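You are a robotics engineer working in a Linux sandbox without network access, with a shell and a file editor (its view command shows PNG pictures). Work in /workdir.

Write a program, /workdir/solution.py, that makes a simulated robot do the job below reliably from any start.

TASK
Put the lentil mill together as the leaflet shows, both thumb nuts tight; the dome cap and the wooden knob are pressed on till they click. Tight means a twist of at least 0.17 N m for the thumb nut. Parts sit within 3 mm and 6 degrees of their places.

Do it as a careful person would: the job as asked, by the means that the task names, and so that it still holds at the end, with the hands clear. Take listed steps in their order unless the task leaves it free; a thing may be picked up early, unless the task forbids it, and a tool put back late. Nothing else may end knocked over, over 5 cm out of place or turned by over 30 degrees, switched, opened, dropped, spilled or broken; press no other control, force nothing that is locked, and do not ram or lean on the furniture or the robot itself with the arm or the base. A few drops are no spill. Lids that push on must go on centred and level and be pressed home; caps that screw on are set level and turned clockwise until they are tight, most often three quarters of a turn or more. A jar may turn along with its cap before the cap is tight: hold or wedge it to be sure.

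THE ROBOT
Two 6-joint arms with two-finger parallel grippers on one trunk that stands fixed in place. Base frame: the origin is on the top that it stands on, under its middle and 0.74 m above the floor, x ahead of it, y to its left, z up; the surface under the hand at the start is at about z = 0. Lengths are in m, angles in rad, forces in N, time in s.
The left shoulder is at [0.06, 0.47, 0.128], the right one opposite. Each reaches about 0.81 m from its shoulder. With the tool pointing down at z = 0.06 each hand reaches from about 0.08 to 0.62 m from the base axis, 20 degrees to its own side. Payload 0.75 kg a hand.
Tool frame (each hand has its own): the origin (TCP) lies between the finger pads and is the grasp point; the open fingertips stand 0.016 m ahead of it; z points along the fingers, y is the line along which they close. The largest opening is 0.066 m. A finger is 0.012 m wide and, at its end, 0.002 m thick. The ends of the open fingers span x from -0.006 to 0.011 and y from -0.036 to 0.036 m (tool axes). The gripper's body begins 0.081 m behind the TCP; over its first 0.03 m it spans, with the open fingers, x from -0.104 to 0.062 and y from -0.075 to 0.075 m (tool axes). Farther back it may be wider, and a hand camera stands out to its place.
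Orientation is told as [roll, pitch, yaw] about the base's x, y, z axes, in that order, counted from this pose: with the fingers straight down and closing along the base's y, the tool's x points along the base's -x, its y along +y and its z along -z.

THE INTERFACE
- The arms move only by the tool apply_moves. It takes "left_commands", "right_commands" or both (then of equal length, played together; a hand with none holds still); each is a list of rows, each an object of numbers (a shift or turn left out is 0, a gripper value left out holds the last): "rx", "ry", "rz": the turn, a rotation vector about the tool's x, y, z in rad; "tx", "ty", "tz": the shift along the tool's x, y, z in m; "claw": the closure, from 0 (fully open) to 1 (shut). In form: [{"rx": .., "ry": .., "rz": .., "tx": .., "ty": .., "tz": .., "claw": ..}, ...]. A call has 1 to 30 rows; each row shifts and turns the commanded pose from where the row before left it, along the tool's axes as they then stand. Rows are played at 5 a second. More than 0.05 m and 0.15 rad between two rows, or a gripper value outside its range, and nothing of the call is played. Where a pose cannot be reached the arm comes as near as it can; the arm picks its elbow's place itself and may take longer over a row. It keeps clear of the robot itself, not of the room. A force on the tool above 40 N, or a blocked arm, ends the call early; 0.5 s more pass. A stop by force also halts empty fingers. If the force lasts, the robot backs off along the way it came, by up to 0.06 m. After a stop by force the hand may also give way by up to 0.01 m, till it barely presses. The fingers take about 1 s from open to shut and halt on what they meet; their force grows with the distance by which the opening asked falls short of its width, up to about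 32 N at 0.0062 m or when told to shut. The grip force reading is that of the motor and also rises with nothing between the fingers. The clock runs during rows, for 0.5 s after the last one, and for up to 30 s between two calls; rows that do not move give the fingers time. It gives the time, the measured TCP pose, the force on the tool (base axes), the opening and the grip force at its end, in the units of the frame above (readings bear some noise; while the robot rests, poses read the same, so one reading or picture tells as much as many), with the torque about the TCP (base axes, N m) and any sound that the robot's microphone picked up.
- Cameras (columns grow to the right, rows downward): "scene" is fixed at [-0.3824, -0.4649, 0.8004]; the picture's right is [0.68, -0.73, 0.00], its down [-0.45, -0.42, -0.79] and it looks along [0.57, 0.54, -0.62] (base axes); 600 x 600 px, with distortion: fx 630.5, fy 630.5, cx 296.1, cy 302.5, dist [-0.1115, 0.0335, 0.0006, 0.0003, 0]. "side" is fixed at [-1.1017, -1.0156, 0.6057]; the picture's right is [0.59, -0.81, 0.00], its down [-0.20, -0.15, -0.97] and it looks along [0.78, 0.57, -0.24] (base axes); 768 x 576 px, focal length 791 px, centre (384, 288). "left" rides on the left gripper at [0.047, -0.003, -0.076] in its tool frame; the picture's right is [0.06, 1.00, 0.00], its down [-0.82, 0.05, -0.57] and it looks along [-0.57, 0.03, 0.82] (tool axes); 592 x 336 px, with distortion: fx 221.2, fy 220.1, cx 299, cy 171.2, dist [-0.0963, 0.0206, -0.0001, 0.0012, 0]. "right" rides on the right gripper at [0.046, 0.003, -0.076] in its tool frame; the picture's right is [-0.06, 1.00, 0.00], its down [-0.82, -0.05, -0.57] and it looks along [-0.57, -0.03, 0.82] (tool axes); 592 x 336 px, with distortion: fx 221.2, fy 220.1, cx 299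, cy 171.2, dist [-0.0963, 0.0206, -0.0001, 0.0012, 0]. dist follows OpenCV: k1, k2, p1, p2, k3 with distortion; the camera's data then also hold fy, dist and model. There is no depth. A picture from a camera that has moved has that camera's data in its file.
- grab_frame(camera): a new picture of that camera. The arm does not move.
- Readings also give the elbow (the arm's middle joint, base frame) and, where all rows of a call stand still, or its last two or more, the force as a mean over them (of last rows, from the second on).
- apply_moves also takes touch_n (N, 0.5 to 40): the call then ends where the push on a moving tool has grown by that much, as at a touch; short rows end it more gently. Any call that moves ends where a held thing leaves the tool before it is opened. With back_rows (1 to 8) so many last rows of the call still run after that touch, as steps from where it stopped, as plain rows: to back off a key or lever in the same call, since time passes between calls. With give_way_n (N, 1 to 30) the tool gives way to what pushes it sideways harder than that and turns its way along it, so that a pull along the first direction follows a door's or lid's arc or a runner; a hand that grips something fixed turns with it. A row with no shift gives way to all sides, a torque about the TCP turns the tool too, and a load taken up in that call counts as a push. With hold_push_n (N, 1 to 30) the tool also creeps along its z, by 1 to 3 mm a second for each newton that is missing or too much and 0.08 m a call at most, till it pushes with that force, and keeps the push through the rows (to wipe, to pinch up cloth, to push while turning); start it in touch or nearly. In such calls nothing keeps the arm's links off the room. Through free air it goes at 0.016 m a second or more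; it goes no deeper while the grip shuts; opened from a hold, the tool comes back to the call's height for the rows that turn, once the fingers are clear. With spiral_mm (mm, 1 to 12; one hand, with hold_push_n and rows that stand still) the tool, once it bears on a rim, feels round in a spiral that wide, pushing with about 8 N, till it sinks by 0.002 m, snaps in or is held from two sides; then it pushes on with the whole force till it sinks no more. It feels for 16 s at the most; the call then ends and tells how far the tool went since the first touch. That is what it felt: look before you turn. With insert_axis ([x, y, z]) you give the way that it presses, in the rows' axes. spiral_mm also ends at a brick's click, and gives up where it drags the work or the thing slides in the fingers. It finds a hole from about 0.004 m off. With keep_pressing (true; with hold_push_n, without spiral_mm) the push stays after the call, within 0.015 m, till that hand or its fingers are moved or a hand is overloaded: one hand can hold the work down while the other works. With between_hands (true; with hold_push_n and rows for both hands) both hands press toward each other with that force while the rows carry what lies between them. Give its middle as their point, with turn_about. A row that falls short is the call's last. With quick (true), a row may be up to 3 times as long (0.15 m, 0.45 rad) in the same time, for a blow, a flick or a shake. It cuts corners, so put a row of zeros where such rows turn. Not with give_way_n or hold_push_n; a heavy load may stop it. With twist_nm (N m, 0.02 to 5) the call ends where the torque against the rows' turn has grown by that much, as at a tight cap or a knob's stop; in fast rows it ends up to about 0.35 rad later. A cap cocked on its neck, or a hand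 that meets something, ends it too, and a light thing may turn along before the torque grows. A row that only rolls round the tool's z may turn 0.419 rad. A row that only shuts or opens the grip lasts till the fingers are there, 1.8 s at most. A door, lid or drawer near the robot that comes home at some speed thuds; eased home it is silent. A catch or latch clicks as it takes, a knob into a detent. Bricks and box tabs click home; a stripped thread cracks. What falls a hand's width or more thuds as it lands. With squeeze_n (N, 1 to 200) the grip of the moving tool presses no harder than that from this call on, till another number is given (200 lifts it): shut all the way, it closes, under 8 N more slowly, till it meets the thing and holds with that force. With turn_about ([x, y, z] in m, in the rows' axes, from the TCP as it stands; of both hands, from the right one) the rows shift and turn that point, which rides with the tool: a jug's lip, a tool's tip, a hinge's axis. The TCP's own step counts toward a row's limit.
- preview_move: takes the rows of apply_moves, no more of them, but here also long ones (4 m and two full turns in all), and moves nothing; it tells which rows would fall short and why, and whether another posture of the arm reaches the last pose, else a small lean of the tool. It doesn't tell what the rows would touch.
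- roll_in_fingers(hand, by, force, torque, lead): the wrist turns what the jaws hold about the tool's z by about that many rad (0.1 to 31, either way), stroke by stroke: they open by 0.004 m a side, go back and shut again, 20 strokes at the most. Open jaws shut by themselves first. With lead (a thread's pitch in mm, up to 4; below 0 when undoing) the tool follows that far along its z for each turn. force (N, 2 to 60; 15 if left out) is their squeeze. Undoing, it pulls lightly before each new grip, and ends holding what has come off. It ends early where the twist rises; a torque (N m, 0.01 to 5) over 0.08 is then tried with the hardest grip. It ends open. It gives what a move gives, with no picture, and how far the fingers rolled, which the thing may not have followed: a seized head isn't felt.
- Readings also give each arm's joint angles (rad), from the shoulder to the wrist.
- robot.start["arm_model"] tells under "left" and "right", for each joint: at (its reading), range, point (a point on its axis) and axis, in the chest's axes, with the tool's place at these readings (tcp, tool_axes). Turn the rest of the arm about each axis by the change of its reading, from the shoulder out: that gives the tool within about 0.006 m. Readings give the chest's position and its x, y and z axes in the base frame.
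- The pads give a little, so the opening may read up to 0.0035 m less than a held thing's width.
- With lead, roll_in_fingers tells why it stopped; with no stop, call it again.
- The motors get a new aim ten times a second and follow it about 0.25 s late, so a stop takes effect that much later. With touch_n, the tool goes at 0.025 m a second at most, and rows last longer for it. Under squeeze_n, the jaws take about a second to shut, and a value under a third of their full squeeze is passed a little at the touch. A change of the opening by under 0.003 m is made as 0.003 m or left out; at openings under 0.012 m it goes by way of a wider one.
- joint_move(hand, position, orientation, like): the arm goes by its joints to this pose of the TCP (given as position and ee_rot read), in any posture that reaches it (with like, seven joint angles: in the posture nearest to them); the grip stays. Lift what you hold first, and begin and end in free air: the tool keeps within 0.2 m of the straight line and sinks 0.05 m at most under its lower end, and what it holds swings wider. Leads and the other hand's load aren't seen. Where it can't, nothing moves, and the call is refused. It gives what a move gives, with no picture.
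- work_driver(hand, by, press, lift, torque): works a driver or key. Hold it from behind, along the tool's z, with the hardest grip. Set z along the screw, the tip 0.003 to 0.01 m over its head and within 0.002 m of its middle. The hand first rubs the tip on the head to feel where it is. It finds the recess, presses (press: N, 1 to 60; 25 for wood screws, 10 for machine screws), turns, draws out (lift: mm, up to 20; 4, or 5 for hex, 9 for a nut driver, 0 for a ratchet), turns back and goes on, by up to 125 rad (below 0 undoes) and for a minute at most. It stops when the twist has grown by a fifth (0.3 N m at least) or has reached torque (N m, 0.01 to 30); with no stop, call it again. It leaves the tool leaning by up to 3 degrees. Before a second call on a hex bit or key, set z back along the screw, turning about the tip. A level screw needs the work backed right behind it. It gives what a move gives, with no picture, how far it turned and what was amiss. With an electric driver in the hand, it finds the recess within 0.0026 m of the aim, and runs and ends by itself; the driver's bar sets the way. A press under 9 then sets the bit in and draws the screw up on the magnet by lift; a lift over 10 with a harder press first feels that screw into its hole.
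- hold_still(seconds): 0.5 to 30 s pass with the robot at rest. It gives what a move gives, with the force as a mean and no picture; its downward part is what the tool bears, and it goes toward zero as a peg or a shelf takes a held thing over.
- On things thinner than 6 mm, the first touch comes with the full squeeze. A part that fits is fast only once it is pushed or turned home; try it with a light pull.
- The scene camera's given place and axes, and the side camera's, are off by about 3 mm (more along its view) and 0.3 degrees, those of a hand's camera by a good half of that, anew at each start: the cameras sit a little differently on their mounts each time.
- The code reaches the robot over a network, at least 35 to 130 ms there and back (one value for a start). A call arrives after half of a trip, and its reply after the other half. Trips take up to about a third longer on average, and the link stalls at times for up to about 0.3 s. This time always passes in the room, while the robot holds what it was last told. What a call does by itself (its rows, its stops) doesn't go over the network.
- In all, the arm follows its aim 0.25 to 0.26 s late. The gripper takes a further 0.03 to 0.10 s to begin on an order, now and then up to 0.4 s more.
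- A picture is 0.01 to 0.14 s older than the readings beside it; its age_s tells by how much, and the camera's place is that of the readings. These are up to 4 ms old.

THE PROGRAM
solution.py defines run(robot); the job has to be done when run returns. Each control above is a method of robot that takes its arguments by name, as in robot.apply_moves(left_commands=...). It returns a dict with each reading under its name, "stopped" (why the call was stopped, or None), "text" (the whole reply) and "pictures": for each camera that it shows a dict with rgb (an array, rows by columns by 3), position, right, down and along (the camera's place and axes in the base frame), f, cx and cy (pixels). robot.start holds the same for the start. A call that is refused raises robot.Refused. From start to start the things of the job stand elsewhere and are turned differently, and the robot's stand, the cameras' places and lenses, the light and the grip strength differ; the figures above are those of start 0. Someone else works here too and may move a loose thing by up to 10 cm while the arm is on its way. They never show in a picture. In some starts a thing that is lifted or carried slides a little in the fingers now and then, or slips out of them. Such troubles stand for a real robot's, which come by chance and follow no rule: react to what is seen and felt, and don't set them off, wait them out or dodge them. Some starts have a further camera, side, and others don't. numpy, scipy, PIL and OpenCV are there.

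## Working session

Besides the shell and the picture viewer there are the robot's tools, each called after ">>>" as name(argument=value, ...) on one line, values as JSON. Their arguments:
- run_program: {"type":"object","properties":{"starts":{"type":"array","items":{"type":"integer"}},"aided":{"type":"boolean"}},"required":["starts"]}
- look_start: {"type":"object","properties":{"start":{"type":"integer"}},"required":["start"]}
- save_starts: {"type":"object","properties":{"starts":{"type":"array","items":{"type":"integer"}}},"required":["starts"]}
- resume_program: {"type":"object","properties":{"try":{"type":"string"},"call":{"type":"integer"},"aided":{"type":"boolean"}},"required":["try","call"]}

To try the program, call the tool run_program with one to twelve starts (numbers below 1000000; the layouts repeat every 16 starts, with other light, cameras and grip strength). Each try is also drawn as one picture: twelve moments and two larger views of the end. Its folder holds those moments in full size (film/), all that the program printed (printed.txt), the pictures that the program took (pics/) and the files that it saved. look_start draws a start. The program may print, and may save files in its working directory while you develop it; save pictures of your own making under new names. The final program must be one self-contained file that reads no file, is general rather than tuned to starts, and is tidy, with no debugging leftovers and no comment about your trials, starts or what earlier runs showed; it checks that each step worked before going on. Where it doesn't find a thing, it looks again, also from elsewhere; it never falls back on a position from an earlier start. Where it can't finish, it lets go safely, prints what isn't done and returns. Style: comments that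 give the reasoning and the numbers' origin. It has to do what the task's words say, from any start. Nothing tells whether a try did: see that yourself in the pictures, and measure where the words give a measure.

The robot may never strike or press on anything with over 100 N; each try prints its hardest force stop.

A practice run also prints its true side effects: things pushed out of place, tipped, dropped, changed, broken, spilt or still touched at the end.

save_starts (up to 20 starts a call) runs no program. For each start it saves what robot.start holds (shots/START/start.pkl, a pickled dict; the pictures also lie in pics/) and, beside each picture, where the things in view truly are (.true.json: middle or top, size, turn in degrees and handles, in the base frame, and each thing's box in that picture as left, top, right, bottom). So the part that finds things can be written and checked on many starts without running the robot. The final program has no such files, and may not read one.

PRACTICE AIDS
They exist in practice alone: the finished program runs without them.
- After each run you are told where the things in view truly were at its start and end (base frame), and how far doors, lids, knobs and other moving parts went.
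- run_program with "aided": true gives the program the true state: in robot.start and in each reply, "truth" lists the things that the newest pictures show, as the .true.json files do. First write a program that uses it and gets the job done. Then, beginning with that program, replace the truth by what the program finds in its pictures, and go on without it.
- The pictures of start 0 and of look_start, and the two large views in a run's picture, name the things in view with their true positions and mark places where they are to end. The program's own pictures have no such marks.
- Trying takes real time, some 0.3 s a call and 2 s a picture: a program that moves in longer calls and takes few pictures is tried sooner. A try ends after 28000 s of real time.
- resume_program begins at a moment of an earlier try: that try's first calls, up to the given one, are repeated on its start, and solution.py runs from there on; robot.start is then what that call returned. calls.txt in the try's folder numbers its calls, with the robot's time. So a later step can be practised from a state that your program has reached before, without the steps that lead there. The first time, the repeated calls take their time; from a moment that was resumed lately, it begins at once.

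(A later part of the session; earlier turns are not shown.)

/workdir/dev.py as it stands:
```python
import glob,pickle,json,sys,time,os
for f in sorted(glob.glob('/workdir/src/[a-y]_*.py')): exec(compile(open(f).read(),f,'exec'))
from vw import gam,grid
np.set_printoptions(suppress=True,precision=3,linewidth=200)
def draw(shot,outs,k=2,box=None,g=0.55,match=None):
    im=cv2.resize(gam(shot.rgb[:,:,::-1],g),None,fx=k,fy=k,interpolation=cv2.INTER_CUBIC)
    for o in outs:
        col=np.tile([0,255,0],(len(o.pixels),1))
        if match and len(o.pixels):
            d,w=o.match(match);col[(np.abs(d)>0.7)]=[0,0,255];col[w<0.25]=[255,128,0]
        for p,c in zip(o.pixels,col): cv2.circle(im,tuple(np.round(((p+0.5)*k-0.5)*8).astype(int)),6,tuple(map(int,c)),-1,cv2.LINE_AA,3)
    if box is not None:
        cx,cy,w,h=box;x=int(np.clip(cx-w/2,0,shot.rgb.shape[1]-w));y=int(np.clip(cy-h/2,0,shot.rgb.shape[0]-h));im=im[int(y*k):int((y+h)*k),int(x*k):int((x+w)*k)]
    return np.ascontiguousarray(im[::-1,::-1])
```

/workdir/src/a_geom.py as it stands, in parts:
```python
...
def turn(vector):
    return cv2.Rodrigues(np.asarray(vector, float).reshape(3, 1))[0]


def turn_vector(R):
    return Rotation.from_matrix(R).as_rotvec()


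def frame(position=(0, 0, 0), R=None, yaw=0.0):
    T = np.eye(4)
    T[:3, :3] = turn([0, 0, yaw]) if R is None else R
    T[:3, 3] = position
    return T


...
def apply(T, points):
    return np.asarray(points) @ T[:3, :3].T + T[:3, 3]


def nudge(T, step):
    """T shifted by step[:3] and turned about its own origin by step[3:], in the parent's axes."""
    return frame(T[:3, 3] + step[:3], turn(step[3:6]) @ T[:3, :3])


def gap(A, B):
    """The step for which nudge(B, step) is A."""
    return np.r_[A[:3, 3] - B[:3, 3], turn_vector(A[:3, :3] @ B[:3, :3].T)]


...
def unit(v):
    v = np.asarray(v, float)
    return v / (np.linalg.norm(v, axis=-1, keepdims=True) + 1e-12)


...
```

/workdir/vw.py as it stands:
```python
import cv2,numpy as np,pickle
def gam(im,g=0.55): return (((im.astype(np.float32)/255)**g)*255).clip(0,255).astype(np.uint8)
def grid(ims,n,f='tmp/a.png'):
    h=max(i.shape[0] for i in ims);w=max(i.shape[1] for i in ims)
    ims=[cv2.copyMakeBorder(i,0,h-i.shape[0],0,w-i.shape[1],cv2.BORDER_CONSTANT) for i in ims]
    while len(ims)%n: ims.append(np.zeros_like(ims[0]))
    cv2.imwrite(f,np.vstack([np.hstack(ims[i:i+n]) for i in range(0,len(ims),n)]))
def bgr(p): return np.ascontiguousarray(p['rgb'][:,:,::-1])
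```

View /workdir/tmp/a.png

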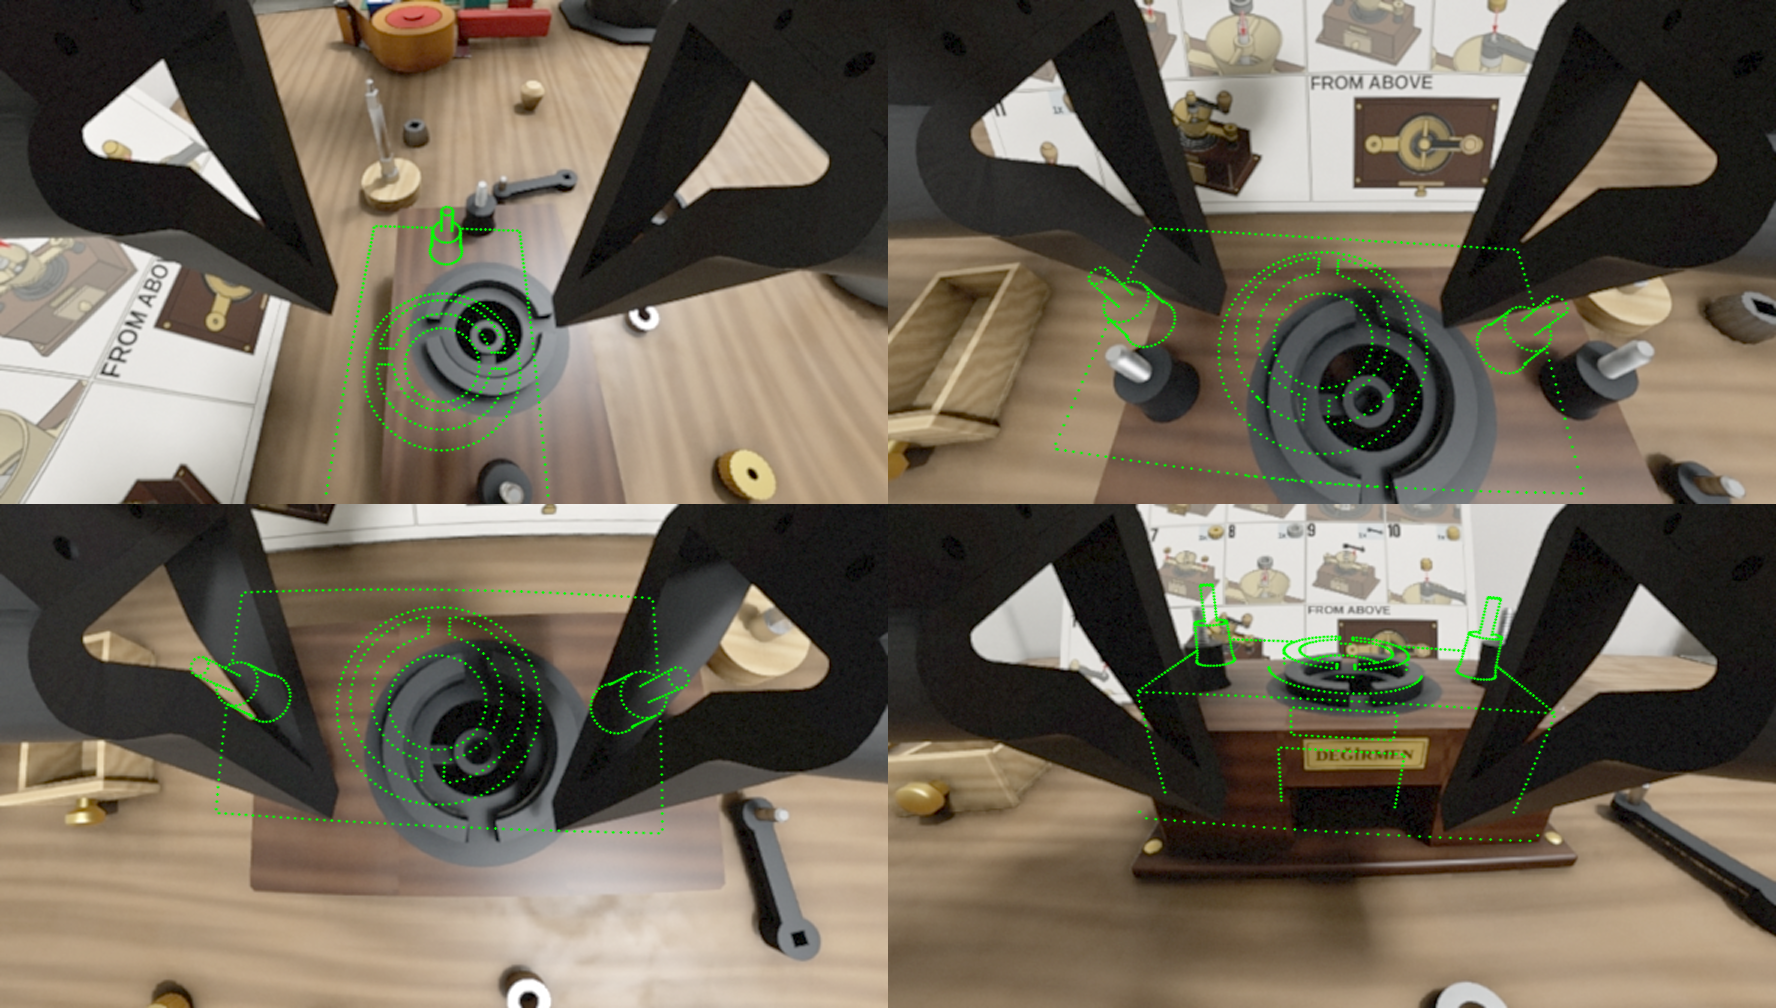

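```bash
cd /workdir; cat > src/d_kin.py <<'E'

# ----------------------------------------------------------------------------
# Arm kinematics
# ----------------------------------------------------------------------------

HAND_DOWN = np.diag([-1.0, 1.0, -1.0])
JOINTS = [0, 1, 3, 4, 5, 6]  # the readings list a seventh, fixed joint


def hand_axes(yaw=0.0, pitch=0.0, roll=0.0):
    return Rotation.from_euler('xyz', [roll, pitch, yaw]).as_matrix() @ HAND_DOWN


class Chain:
    """Forward and inverse kinematics from the robot's own arm model."""

    def __init__(self, start, side):
        model = start['arm_model'][side]
        chest = frame(start['chest position'], np.array(start['chest axes'], float).T)
        self.at = np.array(model['at'], float)[JOINTS]
        self.range = np.array(model['range'], float)[JOINTS]
        self.axes = unit(np.array(model['axis'], float)[JOINTS]) @ chest[:3, :3].T
        self.pivots = apply(chest, np.array(model['point'], float)[JOINTS])
        u, _, v = np.linalg.svd(np.array(model['tool_axes'], float).T)
        self.tool = chest @ frame(model['tcp'], u @ v)
        self.shoulder = self.pivots[1]

    def links(self, q):
        """The tool's pose, and each joint's axis and pivot."""
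        R, p = np.eye(3), np.zeros(3)
        axes, pivots = np.empty((6, 3)), np.empty((6, 3))
        for i in range(6):
            axes[i], pivots[i] = R @ self.axes[i], R @ self.pivots[i] + p
            R = R @ turn(self.axes[i] * (q[i] - self.at[i]))
            p = pivots[i] - R @ self.pivots[i]
        return frame(p, R) @ self.tool, axes, pivots

    def forward(self, q):
        return self.links(q)[0]

    def jacobian(self, q):
        T, axes, pivots = self.links(q)
        return T, np.vstack([np.cross(axes, T[:3, 3] - pivots).T, axes.T])

    def solve(self, goal, q):
        """Joint angles near q for the pose goal, or None."""
        q = np.array(q, float)
        for _ in range(40):
            T, J = self.jacobian(q)
            error = gap(goal, T)
            if np.abs(error).max() < 2e-6:
                return q
            step = np.linalg.solve(J.T @ J + 1e-6 * np.eye(6), J.T @ error)
            q += step * min(1.0, 0.4 / np.abs(step).max())
        return None


def read_pose(reply, side):
    roll, pitch, yaw = reply[side + '_ee_rot']
    return frame(reply[side + '_position'], hand_axes(yaw, pitch, roll))


def read_joints(reply, side):
    return np.array(reply[side + '_joint angles'], float)[JOINTS]
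E
cat > fr1.py <<'E'
from dev import *
log,fr,st=pickle.load(open('runs/004_start1/log.pkl','rb'))
C=Chain(st,'left');prev=None;A=[];B=[]
for l in log[:22]:
    r=l[2];q=read_joints(r,'left');qc=C.solve(frame(l[4],l[5]),q);qm=C.solve(read_pose(r,'left'),q)
    T,J=C.jacobian(q);tau=J.T@np.r_[r['left_mean force'],r['left_torque']]
    if prev is not None: print(((qc-qm)*1000).round(1),np.sign(qc-prev).astype(int),tau.round(2),((qm-q)*1000).round(1))
    prev=qc;A.append(qc-qm);B.append(tau)
A=np.array(A);B=np.array(B)
for j in range(6):
    k,b=np.polyfit(A[:,j],B[:,j],1);print(j,k,b,np.std(B[:,j]-k*A[:,j]-b))
E
python3 fr1.py
```

```text
[ 2.3 -0.3  2.2  2.2 -3.9  4. ] [ 1  1 -1 -1  1  1] [ 0.13  0.96  2.99 -0.17  2.13 -0.07] [-0.2  0.2  1.3 -0.3 -1.1 -0.8]
[ 0.2  4.4 -4.8 -1.6  1.1  4.9] [ 1  1 -1 -1  1  1] [-0.3   1.07  3.02 -0.05  2.14 -0.09] [ 0.8 -0.8  1.9 -0.1 -2.  -0.7]
[ -5.3 -21.9  11.6  -1.8 -10.6   2. ] [-1 -1  1 -1 -1  1] [ 0.4  -0.2  -3.05  0.06 -2.36 -0.04] [-0.1  0.7  0.6  1.  -0.8  0.6]
[ -4.6 -15.3   4.7   1.7  -2.4  -3.9] [-1 -1  1  1 -1 -1] [ 0.37  0.02 -2.7   0.09 -1.83  0.05] [-0.4 -1.6  1.6  0.2 -3.4 -0.3]
[ 5.1  0.2  2.3 -4.5 -3.9 -2.1] [ 1  1 -1 -1  1 -1] [-0.67  1.07  3.24  0.21  2.28  0.06] [ 1.1 -1.   1.2  0.6 -1.6  0.3]
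[-2.7 -0.1  3.7 -0.4 -2.  -2.8] [-1  1 -1  1  1 -1] [-0.01  0.97  3.12  0.01  2.23  0.08] [ 0.  -3.5  5.5 -0.8 -2.7  0.4]
[  3.7 -19.4   6.4  -2.6  -1.6   5.8] [ 1 -1  1 -1 -1  1] [ 0.39 -0.13 -2.84 -0.12 -2.07 -0.05] [ 0.4  0.5  2.3 -1.5 -1.4  0.7]
[-4.6  0.4  2.1  5.3 -3.8 -4.7] [-1  1 -1  1  1 -1] [ 0.26  1.23  3.22 -0.01  2.35  0.1 ] [-0.6 -1.9  1.7 -0.3 -0.4  0.4]
[  3.6 -15.8   9.5   0.5  -4.    3.7] [ 1 -1  1 -1 -1  1] [ 0.44 -0.2  -2.6  -0.28 -1.76 -0.05] [-1.  -0.7  0.8  1.5 -0.2 -0.3]
[-1.8 -4.6  9.7  3.7 -7.9  6.1] [-1  1 -1  1  1 -1] [-0.47  1.6   3.48 -0.05  2.74 -0.04] [-0.  -0.6  1.6 -0.5 -1.3  1.7]
[ -3.4 -16.6  33.4   0.9 -20.5 -10.2] [-1  1 -1  1  1 -1] [ 0.62  1.47  3.27 -0.04  2.68  0.13] [-0.3 -0.8 -0.  -1.5  0.1 -0.1]
[ -1.4 -12.5   5.    1.2  -2.2   2.3] [-1 -1  1 -1 -1 -1] [-0.05  0.05 -2.38  0.08 -1.45 -0.  ] [ 0.2 -0.9  1.5  1.6 -0.7 -0.7]
[  7.4 -12.9  -0.6  -1.9   1.7  -1.2] [ 1 -1 -1 -1  1 -1] [ 0.05  0.6  -1.02  0.1  -0.94  0.14] [ 0.5 -0.7  0.2  1.  -0.2 -0.8]
[ 5.2 -5.   4.8 -1.7 -6.9  3.5] [-1 -1  1  1 -1 -1] [ 0.31 -0.06 -2.16 -0.01 -1.15  0.07] [-0.1  0.5  0.6 -0.2 -0.2  0.7]
[-4.7 -1.2 -1.2  7.  -3.   6.1] [ 1  1 -1 -1  1  1] [-0.8   0.55  2.59  0.17  1.94 -0.09] [ 0.3  0.6 -0.5 -0.2  0.9 -1.2]
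[-3.4 -1.1  1.9  4.3  0.4 -2.3] [-1  1 -1  1  1 -1] [-0.64  1.08  3.18  0.12  2.55  0.11] [-0.4 -1.4  2.5 -0.  -1.   0.4]
[ -6.2 -13.2   5.    3.8  -3.8   2.5] [-1 -1  1  1 -1  1] [ 0.37  0.23 -2.33 -0.09 -1.45 -0.11] [ 1.   0.5  1.7 -1.2 -2.5  1.3]
[ 1.7  6.7 -6.5 -2.9 -5.1 -3. ] [-1  1 -1  1  1 -1] [0.3  0.9  2.97 0.12 1.82 0.1 ] [-0.6 -0.8  0.8 -0.4 -0.1  0. ]
[ 4.7  5.5 -4.  -5.3 -3.6 10.4] [ 1 -1  1 -1 -1  1] [-0.47  0.68  2.56  0.14  1.58 -0.08] [ 0.5 -0.1 -1.5  0.6  1.4 -1.2]
[  6.3 -11.7  24.6   0.8 -13.6  -0.9] [ 1  1 -1 -1  1 -1] [-0.93  1.47  2.93  0.07  2.71  0.07] [ 0.6 -2.7  4.1  0.7 -3.6  0.8]
[  3.  -10.8   5.1   2.7  -3.1   7.6] [ 1 -1  1  1 -1  1] [-0.01 -0.19 -2.6  -0.22 -1.71 -0.07] [ 0.9 -0.4  1.3 -0.6  0.6 -1.1]
0 -22.445671596171934 -0.017058376179006893 0.4368473870535353
1 24.02197235608702 0.7233466725455506 0.6041055607768675
2 -6.261995513052646 0.7093571632914937 2.6717612289203574
3 -8.941417636049366 0.015342042459468486 0.12296500551667096
4 -83.4662827089096 0.19227721748462662 1.8791735905589875
5 -14.147347806465898 0.02956742324310019 0.04565898919952457
```

```bash
cd /workdir; cat > lib1.py <<'E'
import pickle,time
np.set_printoptions(suppress=True,precision=1,linewidth=200)
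def rows_through(T,goals,claw=None):
    rows=[]
    for G in goals:
        t=T[:3,:3].T@(G[:3,3]-T[:3,3]);r=turn_vector(T[:3,:3].T@G[:3,:3])
        row=dict(zip(('tx','ty','tz','rx','ry','rz'),map(float,np.r_[t,r])))
        if claw is not None: row['claw']=claw
        rows.append(row);T=G
    return rows
def between(A,B,step=0.04,rstep=0.13):
    d=gap(B,A);n=max(1,int(np.ceil(max(np.linalg.norm(d[:3])/step,np.linalg.norm(d[3:])/rstep))))
    return [nudge(A,d*(i+1)/n) for i in range(n)]
class Arm:
    def __init__(s,robot,h):
        s.r=robot;s.h=h;s.last=robot.start;s.cmd=read_pose(robot.start,h);s.C=Chain(robot.start,h)
    def play(s,goals,claw=None,**kw):
        for i in range(0,len(goals),30):
            g=goals[i:i+30]
            s.last=s.r.apply_moves(**{s.h+'_commands':rows_through(s.cmd,g,claw)},**kw);s.cmd=g[-1]
            t=s.last['text']
            if not t.startswith('time'): print('TEXT',t[:t.find('time:')])
            extra=[x for x in t.split('\n') if ':' not in x or x.split(':')[0] not in s.r.start and 'allow' not in x and 'mean force' not in x]
            if extra: print('EXTRA',extra)
        return s.last
    def go(s,G,claw=None,**kw):
        r=s.play(between(s.cmd,G),claw,**kw);e=gap(read_pose(r,s.h),G)
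        if np.linalg.norm(e[:3])>0.014 or r['stopped']: print('OFF',e*1000,r['stopped'],r['text'][:200])
        return r
    def q(s): return s.C.solve(read_pose(s.last,s.h),read_joints(s.last,s.h))
    def ok(s,G):
        q=s.C.solve(G,read_joints(s.last,s.h))
        return q is not None and (q>s.C.range[:,0]+0.05).all() and (q<s.C.range[:,1]-0.05).all() and q[2]>0.55
E
cat > e4.py <<'E'
def run(robot):
    L=Arm(robot,'left');Rr=Arm(robot,'right')
    log=[];fr=[]
    rng=np.random.default_rng(1)
    def shot(a,tag):
        r=robot.grab_frame(camera=a.h);log.append((tag,a.h,a.last,r,a.cmd))
    Rr.go(frame([0.3,-0.3,0.25],hand_axes()))
    L.go(frame([0.45,0.2,0.25],hand_axes(0,-0.9)))
    for c in (0,0.25,0.5,0.65,0.8,0.9,1):
        L.play([L.cmd]*5,c);shot(L,'finger')
    G=frame([0.345,0.075,0.14],hand_axes(-0.9))
    L.go(nudge(G,np.array([0,0,.06,0,0,0])),0.0);L.go(G);q0=L.C.solve(G,L.q())
    seq=list(range(0,33,3))+list(range(30,-33,-3))+list(range(-30,3,3))
    sg=np.array([1,1,-1,1,1,1])
    for k,s in enumerate(seq):
        r=L.play([L.C.forward(q0+sg*s*1e-3)]);fr.append(('stair',q0+sg*s*1e-3,r))
        if k%4==0: shot(L,'stair')
    for trial,(amp,n,hold) in enumerate([(1,8,1),(1,8,2),(1.5,12,1),(1.5,6,2),(2,14,2),(2,28,1)]*2):
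        qq=q0+rng.uniform(-0.03,0.03,6);d=np.array([6,14,10,5,7,6])*1e-3*amp
        goals=[L.C.forward(qq+sg*d*(-1)**i*(1-i/n)) for i in range(n) for _ in range(hold)]+[L.C.forward(qq)]
        r=L.play(goals);fr.append(('dither',qq,r));print('dither',amp,n,hold,(L.q()-qq)*1000,gap(read_pose(r,'left'),goals[-1])*1000)
    M=np.array([0.345,0.075,0.06]);k=0
    while k<22:
        R=hand_axes(rng.uniform(-2,0.6),rng.uniform(-0.6,0.35),rng.uniform(-0.25,0.25))
        if k%2: R=hand_axes(rng.uniform(-2,0.6))
        look=turn(rng.normal(0,0.1,3))@R@np.array([-0.33,0,0.94])
        p=M-look*rng.uniform(0.14,0.26)-R@np.array([0.047,0,-0.076])
        if p[2]<0.125 or not L.ok(frame(p,R)) or p[0]>0.4 or p[0]<0.2: continue
        L.go(frame(p,R));shot(L,'mill');k+=1
    pickle.dump((log,fr,robot.start),open('log.pkl','wb'))
E
cat src/a_geom.py src/d_kin.py lib1.py e4.py > solution.py
```

```text
(no output)
```

>>> run_program(starts=[17,33,49])

```text
start 17: the program ran to its end; ended at 162 s after 128 calls; force stops 0; side effects: none; picture: runs/005_start17/film.png
truly, at the start (base frame, m): flour drawer middle [0.366, 0.301, 0.019], turned -83.0 degrees; spindle middle [0.416, -0.093, 0.059], turned -100.0 degrees; cone burr middle [0.396, -0.167, 0.01], turned 67.0 degrees; ring burr middle [0.181, -0.051, 0.01], turned -142.0 degrees; hopper middle [0.371, 0.438, 0.018], turned 14.0 degrees; spacer collar middle [0.225, 0.045, 0.005], turned -36.0 degrees; mill crank middle [0.283, -0.086, 0.013], turned 12.0 degrees; thumb nut middle [0.204, 0.242, 0.008], turned 60.0 degrees; thumb nut middle [0.195, 0.146, 0.008], turned -59.0 degrees; dome cap middle [0.143, -0.131, 0.007], turned -61.0 degrees; wooden knob middle [0.263, -0.221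, 0.015], turned -156.0 degrees; spindle block middle [0.416, -0.093, 0.009], turned -100.0 degrees; mill leaflet middle [0.587, 0.139, 0.133], turned -91.0 degrees; red tape gun middle [0.364, -0.365, 0.029], turned 0.0 degrees
truly, at the end (base frame, m): flour drawer middle [0.366, 0.301, 0.019], turned -83.0 degrees; spindle middle [0.416, -0.093, 0.059], turned -100.0 degrees; cone burr middle [0.396, -0.167, 0.01], turned 67.0 degrees; ring burr middle [0.181, -0.051, 0.01], turned -142.0 degrees; hopper middle [0.371, 0.438, 0.018], turned 14.0 degrees; spacer collar middle [0.225, 0.045, 0.005], turned -36.0 degrees; mill crank middle [0.283, -0.086, 0.013], turned 12.0 degrees; thumb nut middle [0.204, 0.242, 0.008], turned 60.0 degrees; thumb nut middle [0.195, 0.146, 0.008], turned -59.0 degrees; dome cap middle [0.143, -0.131, 0.007], turned -61.0 degrees; wooden knob middle [0.263, -0.221, 0.015], turned -156.0 degrees; mill leaflet middle [0.587, 0.139, 0.133], turned -91.0 degrees; red tape gun middle [0.364, -0.365, 0.029], turned 0.0 degrees; spindle block middle [0.416, -0.093, 0.009], turned -100.0 degrees; mung bean box middle [0.308, -0.491, 0.02], turned -88.0 degrees; red pepper tin middle [0.232, -0.491, 0.02], turned -90.0 degrees
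 m and 0.087 rad)"]
OFF [ 13.3   5.5 -12.6 -19.5 107.8  -0.2] None time: 140.3
left_position: [0.2599, 0.0368, 0.1521]
left_ee_rot: [-0.077, -0.476, 0.342]
left_wrist_force: [1.7, -9.3, 0.4]
left_torque: [-0.06, 0.05, -0.1]
left_opening: 0.0656
left_finger_force: 0.1
OFF [  5.9   6.5 -18.1 -24.2 104.    4.5] None time: 144.6
left_position: [0.3761, 0.0592, 0.1133]
left_ee_rot: [-0.089, -0.059, -1.924]
left_wrist_force: [-8.5, 9.3, -1.9]
left_torque: [-0.03, -0.07, 0.1]
left_opening: 0.0656
left_finger_force: 0
OFF [ 17.8   5.  -17.5 -16.  108.5 -12.8] None time: 146.2
left_position: [0.3274, 0.1027, 0.1807]
left_ee_rot: [-0.166, -0.066, -1.427]
left_wrist_force: [7.7, -9.2, 1.3]
left_torque: [-0.05, -0.1, -0.05]
left_opening: 0.0656
left_finger_force: 0
OFF [ 12.6  11.4 -21.4 -30.3 107.9   9.4] None time: 147.5
left_position: [0.3994, 0.1418, 0.1689]
left_ee_rot: [-0.112, -0.005, -1.337]
left_wrist_force: [-7.6, 6.7, -3.1]
left_torque: [-0.16, 0.03, 0.13]
left_opening: 0.0656
left_finger_force: 0
OFF [ 10.9   7.9 -24.  -15.6 109.9  -1.4] None time: 149.4
left_position: [0.3661, 0.1113, 0.1034]
left_ee_rot: [-0.31, 0.061, -0.627]
left_wrist_force: [8.8, -7.4, 0.0]
left_torque: [0.1, -0.01, -0.12]
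left_opening: 0.0656
left_finger_force: 0.0

OFF [ 15.5   9.6 -26.6 -13.7 125.   12.1] None time: 150.8
left_position: [0.348, 0.1171, 0.1619]
left_ee_rot: [-0.101, 0.075, -0.819]
left_wrist_force: [-0.4, 0.9, -4.7]
left_torque: [-0.08, -0.01, 0.1]
left_opening: 0.0656
left_finger_force: 0.0
OFF [ 14.4   6.3 -18.6 -29.9  98.3  -8.2] None time: 153.3
left_position: [0.3856, 0.1416, 0.1552]
left_ee_rot: [-0.25, 0.394, 0.185]
left_wrist_force: [4.3, -2.5, 2.1]
left_torque: [0.12, 0.03, -0.14]
left_opening: 0.0656
left_finger_force: 0.1
l
OFF [ 10.4   6.2 -11.  -30.8 100.5  15.7] None time: 157.2
left_position: [0.3523, 0.0554, 0.115]
left_ee_rot: [-0.094, -0.047, -1.728]
left_wrist_force: [-0.7, 0.0, 2.6]
left_torque: [0.06, 0.09, 0.05]
left_opening: 0.0656
left_finger_force: 0.0

OFF [ 10.1   4.9 -26.5 -17.7 107.7  -6.2] None time: 159.4
left_position: [0.3712, 0.0928, 0.1124]
left_ee_rot: [-0.267, 0.105, -0.897]
left_wrist_force: [9.3, -9.9, -0.4]
left_torque: [-0.06, -0.14, -0.06]
left_opening: 0.0656
left_finger_force: 
OFF [ 15.2   8.5 -26.9 -17.4 117.1  15.9] None time: 161.6
left_position: [0.3807, 0.1213, 0.151]
left_ee_rot: [-0.114, -0.032, -1.688]
left_wrist_force: [9.6, -8.6, 2.4]
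left_torque: [0.05, 0.14, 0.05]
left_opening: 0.0656
left_finger_force: 0.1

start 33: the program ran to its end; ended at 163 s after 128 calls; force stops 0; side effects: none; picture: runs/005_start33/film.png
truly, at the start (base frame, m): flour drawer middle [0.366, 0.301, 0.019], turned -83.0 degrees; spindle middle [0.416, -0.093, 0.059], turned -100.0 degrees; cone burr middle [0.396, -0.167, 0.01], turned 67.0 degrees; ring burr middle [0.181, -0.051, 0.01], turned -142.0 degrees; hopper middle [0.371, 0.438, 0.018], turned 14.0 degrees; spacer collar middle [0.225, 0.045, 0.005], turned -36.0 degrees; mill crank middle [0.283, -0.086, 0.013], turned 12.0 degrees; thumb nut middle [0.204, 0.242, 0.008], turned 60.0 degrees; thumb nut middle [0.195, 0.146, 0.008], turned -59.0 degrees; dome cap middle [0.143, -0.131, 0.007], turned -61.0 degrees; wooden knob middle [0.263, -0.221, 0.015], turned -156.0 degrees; spindle block middle [0.416, -0.093, 0.009], turned -100.0 degrees; red tape gun middle [0.364, -0.365, 0.029], turned 0.0 degrees; mill leaflet middle [0.587, 0.139, 0.133], turned -91.0 degrees
truly, at the end (base frame, m): flour drawer middle [0.366, 0.301, 0.019], turned -83.0 degrees; spindle middle [0.416, -0.093, 0.059], turned -100.0 degrees; cone burr middle [0.396, -0.167, 0.01], turned 67.0 degrees; ring burr middle [0.181, -0.051, 0.01], turned -142.0 degrees; hopper middle [0.371, 0.438, 0.018], turned 14.0 degrees; spacer collar middle [0.225, 0.045, 0.005], turned -36.0 degrees; mill crank middle [0.283, -0.086, 0.013], turned 12.0 degrees; thumb nut middle [0.204, 0.242, 0.008], turned 60.0 degrees; thumb nut middle [0.195, 0.146, 0.008], turned -59.0 degrees; dome cap middle [0.143, -0.131, 0.007], turned -61.0 degrees; wooden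 knob middle [0.263, -0.221, 0.015], turned -156.0 degrees; mill leaflet middle [0.587, 0.139, 0.133], turned -91.0 degrees; red tape gun middle [0.364, -0.365, 0.029], turned 0.0 degrees; spindle block middle [0.416, -0.093, 0.009], turned -100.0 degrees; mung bean box middle [0.308, -0.491, 0.02], turned -88.0 degrees; red pepper tin middle [0.232, -0.491, 0.02], turned -90.0 degrees
 m and 0.087 rad)"]
OFF [ 13.8   4.7 -10.3 -11.   91.9  18. ] None time: 141.4
left_position: [0.2604, 0.036, 0.1544]
left_ee_rot: [-0.073, -0.494, 0.358]
left_wrist_force: [2.7, -8.3, 0.5]
left_torque: [-0.08, 0.08, -0.13]
left_opening: 0.0655
left_finger_force: 0.1
OFF [  7.3   9.1 -16.2 -17.4  95.6  23.1] None time: 145.8
left_position: [0.3775, 0.0618, 0.1152]
left_ee_rot: [-0.084, -0.049, -1.906]
left_wrist_force: [-8.5, 10.2, -1.7]
left_torque: [-0.02, -0.12, 0.08]
left_opening: 0.0655
left_finger_force:
OFF [ 15.7   6.2 -17.8 -12.5  97.9  10.1] None time: 147.3
left_position: [0.3253, 0.1039, 0.1804]
left_ee_rot: [-0.155, -0.063, -1.405]
left_wrist_force: [6.5, -8.3, 1.9]
left_torque: [-0.04, -0.12, -0.05]
left_opening: 0.0655
left_finger_force: 
OFF [ 11.   10.6 -21.6 -21.3  96.7  25.8] None time: 148.7
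left_position: [0.3978, 0.141, 0.1687]
left_ee_rot: [-0.099, 0.002, -1.321]
left_wrist_force: [-8.8, 6.3, -3.9]
left_torque: [-0.1, 0.01, 0.08]
left_opening: 0.0655
left_finger_force: 0.1

OFF [  9.2   8.5 -23.3 -11.  103.5  13.4] None time: 150.8
left_position: [0.3644, 0.1119, 0.1041]
left_ee_rot: [-0.302, 0.059, -0.612]
left_wrist_force: [9.0, -7.8, -0.3]
left_torque: [0.08, 0.02, -0.13]
left_opening: 0.0655
left_finger_force: 0.
OFF [ 13.4  10.6 -25.5  -8.2 107.7  29.1] None time: 152.3
left_position: [0.3459, 0.1181, 0.163]
left_ee_rot: [-0.084, 0.068, -0.801]
left_wrist_force: [-0.3, 0.1, -4.7]
left_torque: [-0.08, -0.01, 0.09]
left_opening: 0.0655
left_finger_force: 0.
OFF [ 12.    8.1 -22.3 -18.8  95.4   7.7] None time: 154.8
left_position: [0.3832, 0.1434, 0.1515]
left_ee_rot: [-0.238, 0.389, 0.205]
left_wrist_force: [6.4, -3.7, 1.2]
left_torque: [0.09, 0.01, -0.13]
left_opening: 0.0655
left_finger_force: 0.1

OFF [ 11.    8.9 -11.3 -26.2  89.3  30.2] None time: 158.8
left_position: [0.3529, 0.0581, 0.1147]
left_ee_rot: [-0.084, -0.04, -1.714]
left_wrist_force: [-1.4, 1.4, 1.6]
left_torque: [0.06, 0.1, 0.08]
left_opening: 0.0655
left_finger_force: 0.1
l
OFF [  9.8   7.5 -24.1 -11.   98.4   9.9] None time: 161.0
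left_position: [0.3709, 0.0954, 0.1148]
left_ee_rot: [-0.255, 0.105, -0.88]
left_wrist_force: [5.6, -5.3, -2.6]
left_torque: [-0.03, -0.12, -0.06]
left_opening: 0.0655
left_finger_force: 0
OFF [ 14.    8.9 -25.3 -17.8 102.9  29.2] None time: 163.1
left_position: [0.3795, 0.1217, 0.1526]
left_ee_rot: [-0.1, -0.03, -1.675]
left_wrist_force: [8.4, -9.7, 2.5]
left_torque: [0.05, 0.08, 0.08]
left_opening: 0.0655
left_finger_force: 0.2
le

start 49: the program ran to its end; ended at 169 s after 128 calls; force stops 0; side effects: none; picture: runs/005_start49/film.png
truly, at the start (base frame, m): flour drawer middle [0.366, 0.301, 0.019], turned -83.0 degrees; spindle middle [0.416, -0.093, 0.059], turned -100.0 degrees; cone burr middle [0.396, -0.167, 0.01], turned 67.0 degrees; ring burr middle [0.181, -0.051, 0.01], turned -142.0 degrees; hopper middle [0.371, 0.438, 0.018], turned 14.0 degrees; spacer collar middle [0.225, 0.045, 0.005], turned -36.0 degrees; mill crank middle [0.283, -0.086, 0.013], turned 12.0 degrees; thumb nut middle [0.204, 0.242, 0.008], turned 60.0 degrees; thumb nut middle [0.195, 0.146, 0.008], turned -59.0 degrees; dome cap middle [0.143, -0.131, 0.007], turned -61.0 degrees; wooden knob middle [0.263, -0.221, 0.015], turned -156.0 degrees; spindle block middle [0.416, -0.093, 0.009], turned -100.0 degrees; mill leaflet middle [0.587, 0.139, 0.133], turned -91.0 degrees; red tape gun middle [0.364, -0.365, 0.029], turned 0.0 degrees
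truly, at the end (base frame, m): flour drawer middle [0.366, 0.301, 0.019], turned -83.0 degrees; spindle middle [0.416, -0.093, 0.059], turned -100.0 degrees; cone burr middle [0.396, -0.167, 0.01], turned 67.0 degrees; ring burr middle [0.181, -0.051, 0.01], turned -142.0 degrees; hopper middle [0.371, 0.438, 0.018], turned 14.0 degrees; spacer collar middle [0.225, 0.045, 0.005], turned -36.0 degrees; mill crank middle [0.283, -0.086, 0.013], turned 12.0 degrees; thumb nut middle [0.204, 0.242, 0.008], turned 60.0 degrees; thumb nut middle [0.195, 0.146, 0.008], turned -59.0 degrees; dome cap middle [0.143, -0.131, 0.007], turned -61.0 degrees; wooden knob middle [0.263, -0.221, 0.015], turned -156.0 degrees; mill leaflet middle [0.587, 0.139, 0.133], turned -91.0 degrees; red tape gun middle [0.364, -0.365, 0.029], turned 0.0 degrees; spindle block middle [0.416, -0.093, 0.009], turned -100.0 degrees; mung bean box middle [0.308, -0.491, 0.02], turned -88.0 degrees; red pepper tin middle [0.232, -0.491, 0.02], turned -90.0 degrees
 m and 0.087 rad)"]
OFF [ 14.9   6.1 -10.5 -12.3  96.7   8.9] None time: 146.4
left_position: [0.2615, 0.0374, 0.1542]
left_ee_rot: [-0.073, -0.489, 0.349]
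left_wrist_force: [3.4, -9.0, 0.4]
left_torque: [-0.04, 0.1, -0.09]
left_opening: 0.0661
left_finger_force: 0.1
OFF [  7.6   7.4 -16.6 -24.6 100.7  10.6] None time: 150.9
left_position: [0.3778, 0.0601, 0.1148]
left_ee_rot: [-0.086, -0.058, -1.918]
left_wrist_force: [-8.5, 8.5, -3.2]
left_torque: [0.0, -0.03, 0.09]
left_opening: 0.0661
left_finger_force: 0.
OFF [ 15.7   4.9 -17.1 -17.6 102.2  -2.5] None time: 152.4
left_position: [0.3253, 0.1026, 0.1811]
left_ee_rot: [-0.16, -0.068, -1.417]
left_wrist_force: [6.5, -8.6, 1.8]
left_torque: [-0.05, -0.11, -0.05]
left_opening: 0.0661
left_finger_force: 0
OFF [ 12.    9.6 -20.7 -26.6 104.7  11.6] None time: 154.0
left_position: [0.3988, 0.14, 0.1696]
left_ee_rot: [-0.108, -0.002, -1.335]
left_wrist_force: [-9.1, 7.6, -3.0]
left_torque: [-0.1, -0.04, 0.11]
left_opening: 0.0661
left_finger_force: 0.0
OFF [ 11.2   7.8 -23.5 -16.4 104.    4.4] None time: 156.0
left_position: [0.3664, 0.1112, 0.1039]
left_ee_rot: [-0.307, 0.056, -0.621]
left_wrist_force: [8.7, -6.4, -0.6]
left_torque: [0.06, -0.01, -0.12]
left_opening: 0.0661
left_finger_force: 0
OFF [ 13.4   9.8 -24.3 -12.1 110.7  24.3] None time: 157.5
left_position: [0.3459, 0.1173, 0.1642]
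left_ee_rot: [-0.089, 0.067, -0.806]
left_wrist_force: [0.0, -0.4, -3.8]
left_torque: [-0.1, -0.04, 0.1]
left_opening: 0.0661
left_finger_force: 0.1
OFF [ 12.9   7.1 -20.3 -27.5  93.6   0.1] None time: 160.3
left_position: [0.3841, 0.1424, 0.1535]
left_ee_rot: [-0.248, 0.389, 0.194]
left_wrist_force: [5.3, -4.1, 1.4]
left_torque: [0.04, 0.02, -0.08]
left_opening: 0.0661
left_finger_force: 0.0

OFF [ 10.6   7.   -9.7 -34.3  91.9  17.8] None time: 164.3
left_position: [0.3525, 0.0562, 0.1163]
left_ee_rot: [-0.085, -0.049, -1.726]
left_wrist_force: [-0.8, 1.3, 2.0]
left_torque: [0.05, 0.14, 0.09]
left_opening: 0.0661
left_finger_force: 0.0
OFF [  9.4   5.9 -25.  -16.6 102.5   2.3] None time: 166.4
left_position: [0.3705, 0.0938, 0.1139]
left_ee_rot: [-0.262, 0.103, -0.888]
left_wrist_force: [8.8, -9.1, 0.5]
left_torque: [0.09, 0.04, -0.1]
left_opening: 0.0661
left_finger_force: 0.0

OFF [ 16.4   9.  -25.6 -19.9 108.2  24. ] None time: 168.6
left_position: [0.3819, 0.1218, 0.1523]
left_ee_rot: [-0.105, -0.033, -1.68]
left_wrist_force: [8.8, -7.1, 0.3]
left_torque: [-0.03, 0.03, 0.06]
left_opening: 0.0661
left_finger_force: 0.2
```

```bash
ls /workdir/runs
```

```text
002_start1
003_start1
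004_start1
005_start17
005_start33
005_start49
```

```bash
cd /workdir; grep -E "EXTRA|TEXT|dither" runs/005_start17/printed.txt | cut -c1-420; cat > fr2.py <<'E'
from dev import *
import matplotlib
E
python3 fr2.py 2>&1 | tail -1; cat > fr2.py <<'E'
from dev import *
np.set_printoptions(precision=0,linewidth=260)
for run in ('005_start17','005_start49'):
    log,fr,st=pickle.load(open(f'runs/{run}/log.pkl','rb'))
    C=Chain(st,'left');S=[f for f in fr if f[0]=='stair']
    qc=np.array([f[1] for f in S]);qm=np.array([C.solve(read_pose(f[2],'left'),read_joints(f[2],'left')) for f in S])
    sg=np.array([1,1,-1,1,1,1])
    print(' '.join(f'{x:3.0f}' for x in (qc-qc[0])[:,0]*1000))
    for j in range(6): print(' '.join(f'{x:3.0f}' for x in (qc-qm)[:,j]*1000*sg[j]))
    print()
E
python3 fr2.py
```

```text
dither 1 8 1 [-1.7  2.3 -2.2  1.2  4.3 -1.3] [ 0.3  0.6 -0.5  2.9  3.6  0.4]
dither 1 8 2 [ 0.8  8.5 -3.8 -3.9  3.  -1.3] [ 0.5 -0.1 -3.   8.6  1.3 -2.3]
dither 1.5 12 1 [-1.7  6.2 -2.3  0.2 -1.4  0.2] [ 1.1 -0.2 -2.4  1.9  1.7  1.9]
dither 1.5 6 2 [-0.1  5.6  1.5 -0.3  1.1  0.6] [-0.2  0.4 -3.2  6.7  4.6  0.7]
dither 2 14 2 [-1.2 10.1 -5.6 -0.3  5.9 -2.2] [ 0.6  0.2 -3.3  8.8  5.6 -0.9]
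dither 2 28 1 [-1.8  9.1 -0.4  0.7  2.  -1.4] [ 0.5  0.5 -4.3  8.2  6.8  0.4]
dither 1 8 1 [ 4.8  2.1 -2.5  0.9  5.3 -0.8] [-2.3 -1.2 -0.3  3.4  3.7 -5.4]
dither 1 8 2 [-0.5  8.4  0.3 -2.5  2.9 -2. ] [ 0.3  0.9 -4.1 10.8  4.7 -1.7]
dither 1.5 12 1 [-1.5  4.6 -6.4  0.6  1.  -4.8] [ 1.3 -0.7 -0.4 -1.   0.  -3.2]
dither 1.5 6 2 [-0.2  3.9  2.1 -1.5  0.4 -1.6] [ 0.   0.6 -2.5  5.9  2.6 -1.5]
dither 2 14 2 [ 1.1  3.5 -1.7 -3.1  1.5  0.8] [ 0.2 -0.1 -1.2  4.5 -0.5 -0.5]
dither 2 28 1 [ 2.4  7.8 -3.6 -3.   3.  -1.5] [-0.3 -0.5 -2.7  7.5  1.9 -4.3]
EXTRA ["left hand out of reach, approached as far as the arm can: row 5 (row 5: the arm would meet the robot's body; short by 0.014 m and 0.087 rad)"]
ModuleNotFoundError: No module named 'matplotlib'
  0   3   6   9  12  15  18  21  24  27  30  30  27  24  21  18  15  12   9   6   3   0  -3  -6  -9 -12 -15 -18 -21 -24 -27 -30 -30 -27 -24 -21 -18 -15 -12  -9  -6  -3   0
  3   5   7   5   4   6   6   6   5   3   6   5   2  -1  -4  -5  -4  -6  -8  -5  -6  -3  -3  -3  -4  -4  -4  -5  -6  -4  -3  -4  -3  -0   3   5   7   6   5   8   5   5   5
  3   4   4   4   5   1   2  -1   1   4  -1  -1  -5  -8 -11 -15 -17 -19 -22 -25 -24 -27 -22 -26 -28 -24 -23 -23 -25 -25 -26 -25 -25 -19 -16 -13  -9  -8  -4  -1   2  -2  -1
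-11  -6  -1   2   5   0   0  -1   2   3  -4  -4  -8 -12 -14 -15 -15 -17  -9 -13 -14 -17 -11 -16 -18 -14 -14 -15 -16 -16 -16 -16 -16  -9  -5  -2   0   1   5  -1   1  -4  -4
  3   6   1   4   6   6   1   2   5   8   6   2  -1  -4   2  -1  -4  -1   2  -1  -1  -4  -3   0  -3  -3  -3  -2  -2  -5  -6  -6  -6  -3  -1   2  -2   1   4   0   3   4   7
 -7  -0  -3  -2   1  -4  -2  -4  -0   2  -6  -6  -9 -13 -12  -6  -7  -9  -3  -9  -8 -11  -2 -10 -13  -4  -6  -8 -11  -6  -8  -9  -9  -5  -2   1  -6  -4   2  -5  -2  -8  -6
 -0   2   4   2   2   4   6   4   5   1   4   2  -1  -4  -6  -7  -5  -6  -8  -4  -4  -2  -2  -4  -5  -5  -6  -5  -6  -2  -2  -3  -2   1   4   7   7   8   7   9   8   6   4

  0   3   6   9  12  15  18  21  24  27  30  30  27  24  21  18  15  12   9   6   3   0  -3  -6  -9 -12 -15 -18 -21 -24 -27 -30 -30 -27 -24 -21 -18 -15 -12  -9  -6  -3   0
  3   5   4   6   4   6   4   6   5   4   5   5   2  -1  -4  -6  -4  -4  -6  -5  -5  -5  -5  -5  -4  -5  -5  -5  -4  -4  -6  -3  -3  -1   3   6   4   7   5   6   6   5   5
  1   3   3   6   4   4   7  -2   1   4   3   3  -0  -4  -8 -11 -14 -17 -19 -23 -23 -22 -18 -22 -21 -18 -20 -20 -21 -25 -24 -21 -21 -17 -14 -11  -8  -5  -2   1   2   2   3
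-17 -12  -9  -5  -4   0   3  -3  -2   2   5   4   1  -3  -7  -9 -11 -10 -12 -17 -15 -13  -7 -10  -8  -4  -6  -9 -11 -14 -15 -11 -10  -4  -3  -0   2  -0   2   4   2   1   3
  6   4   6   2   5   2   5   2   5   8   7   7   4   3   1  -2  -4  -5   3  -0   0  -3  -1  -2  -4   4   1  -1  -4   2   1  -1  -1   4  -1   2   5   2   5   3   1   4   3
 -6  -3   1   4   4   1   4  -5  -3   1   4   4   1  -3   0  -2  -4  -1  -5  -8  -4  -4   1  -5  -1   1  -2  -2  -4  -4  -6  -1  -1   6  -3  -0   2  -4  -0   3  -3   0  -2
 -7  -3  -1   2   1   2   0   2   1   0   1   1  -2  -3  -3  -6  -6  -3  -7  -5  -5  -5  -6  -6  -6  -5  -6  -6  -4  -3  -5  -3  -2  -0   2   7   5   9   7   9  10   9   7
```

```bash
cd /workdir; python3 -c "
from dev import *
log,fr,st=pickle.load(open('runs/005_start17/log.pkl','rb'))
F=[l for l in log if l[0]=='finger'];print([l[2]['left_opening'] for l in F])
ims=[cv2.resize(gam(F[i][3]['pictures']['left']['rgb'][:,:,::-1],0.45),None,fx=1.5,fy=1.5) for i in (0,2,4,6)]
grid(ims,2)"
```

```text
[0.066, 0.05, 0.033, 0.023, 0.0129, 0.006, 0.0]
```

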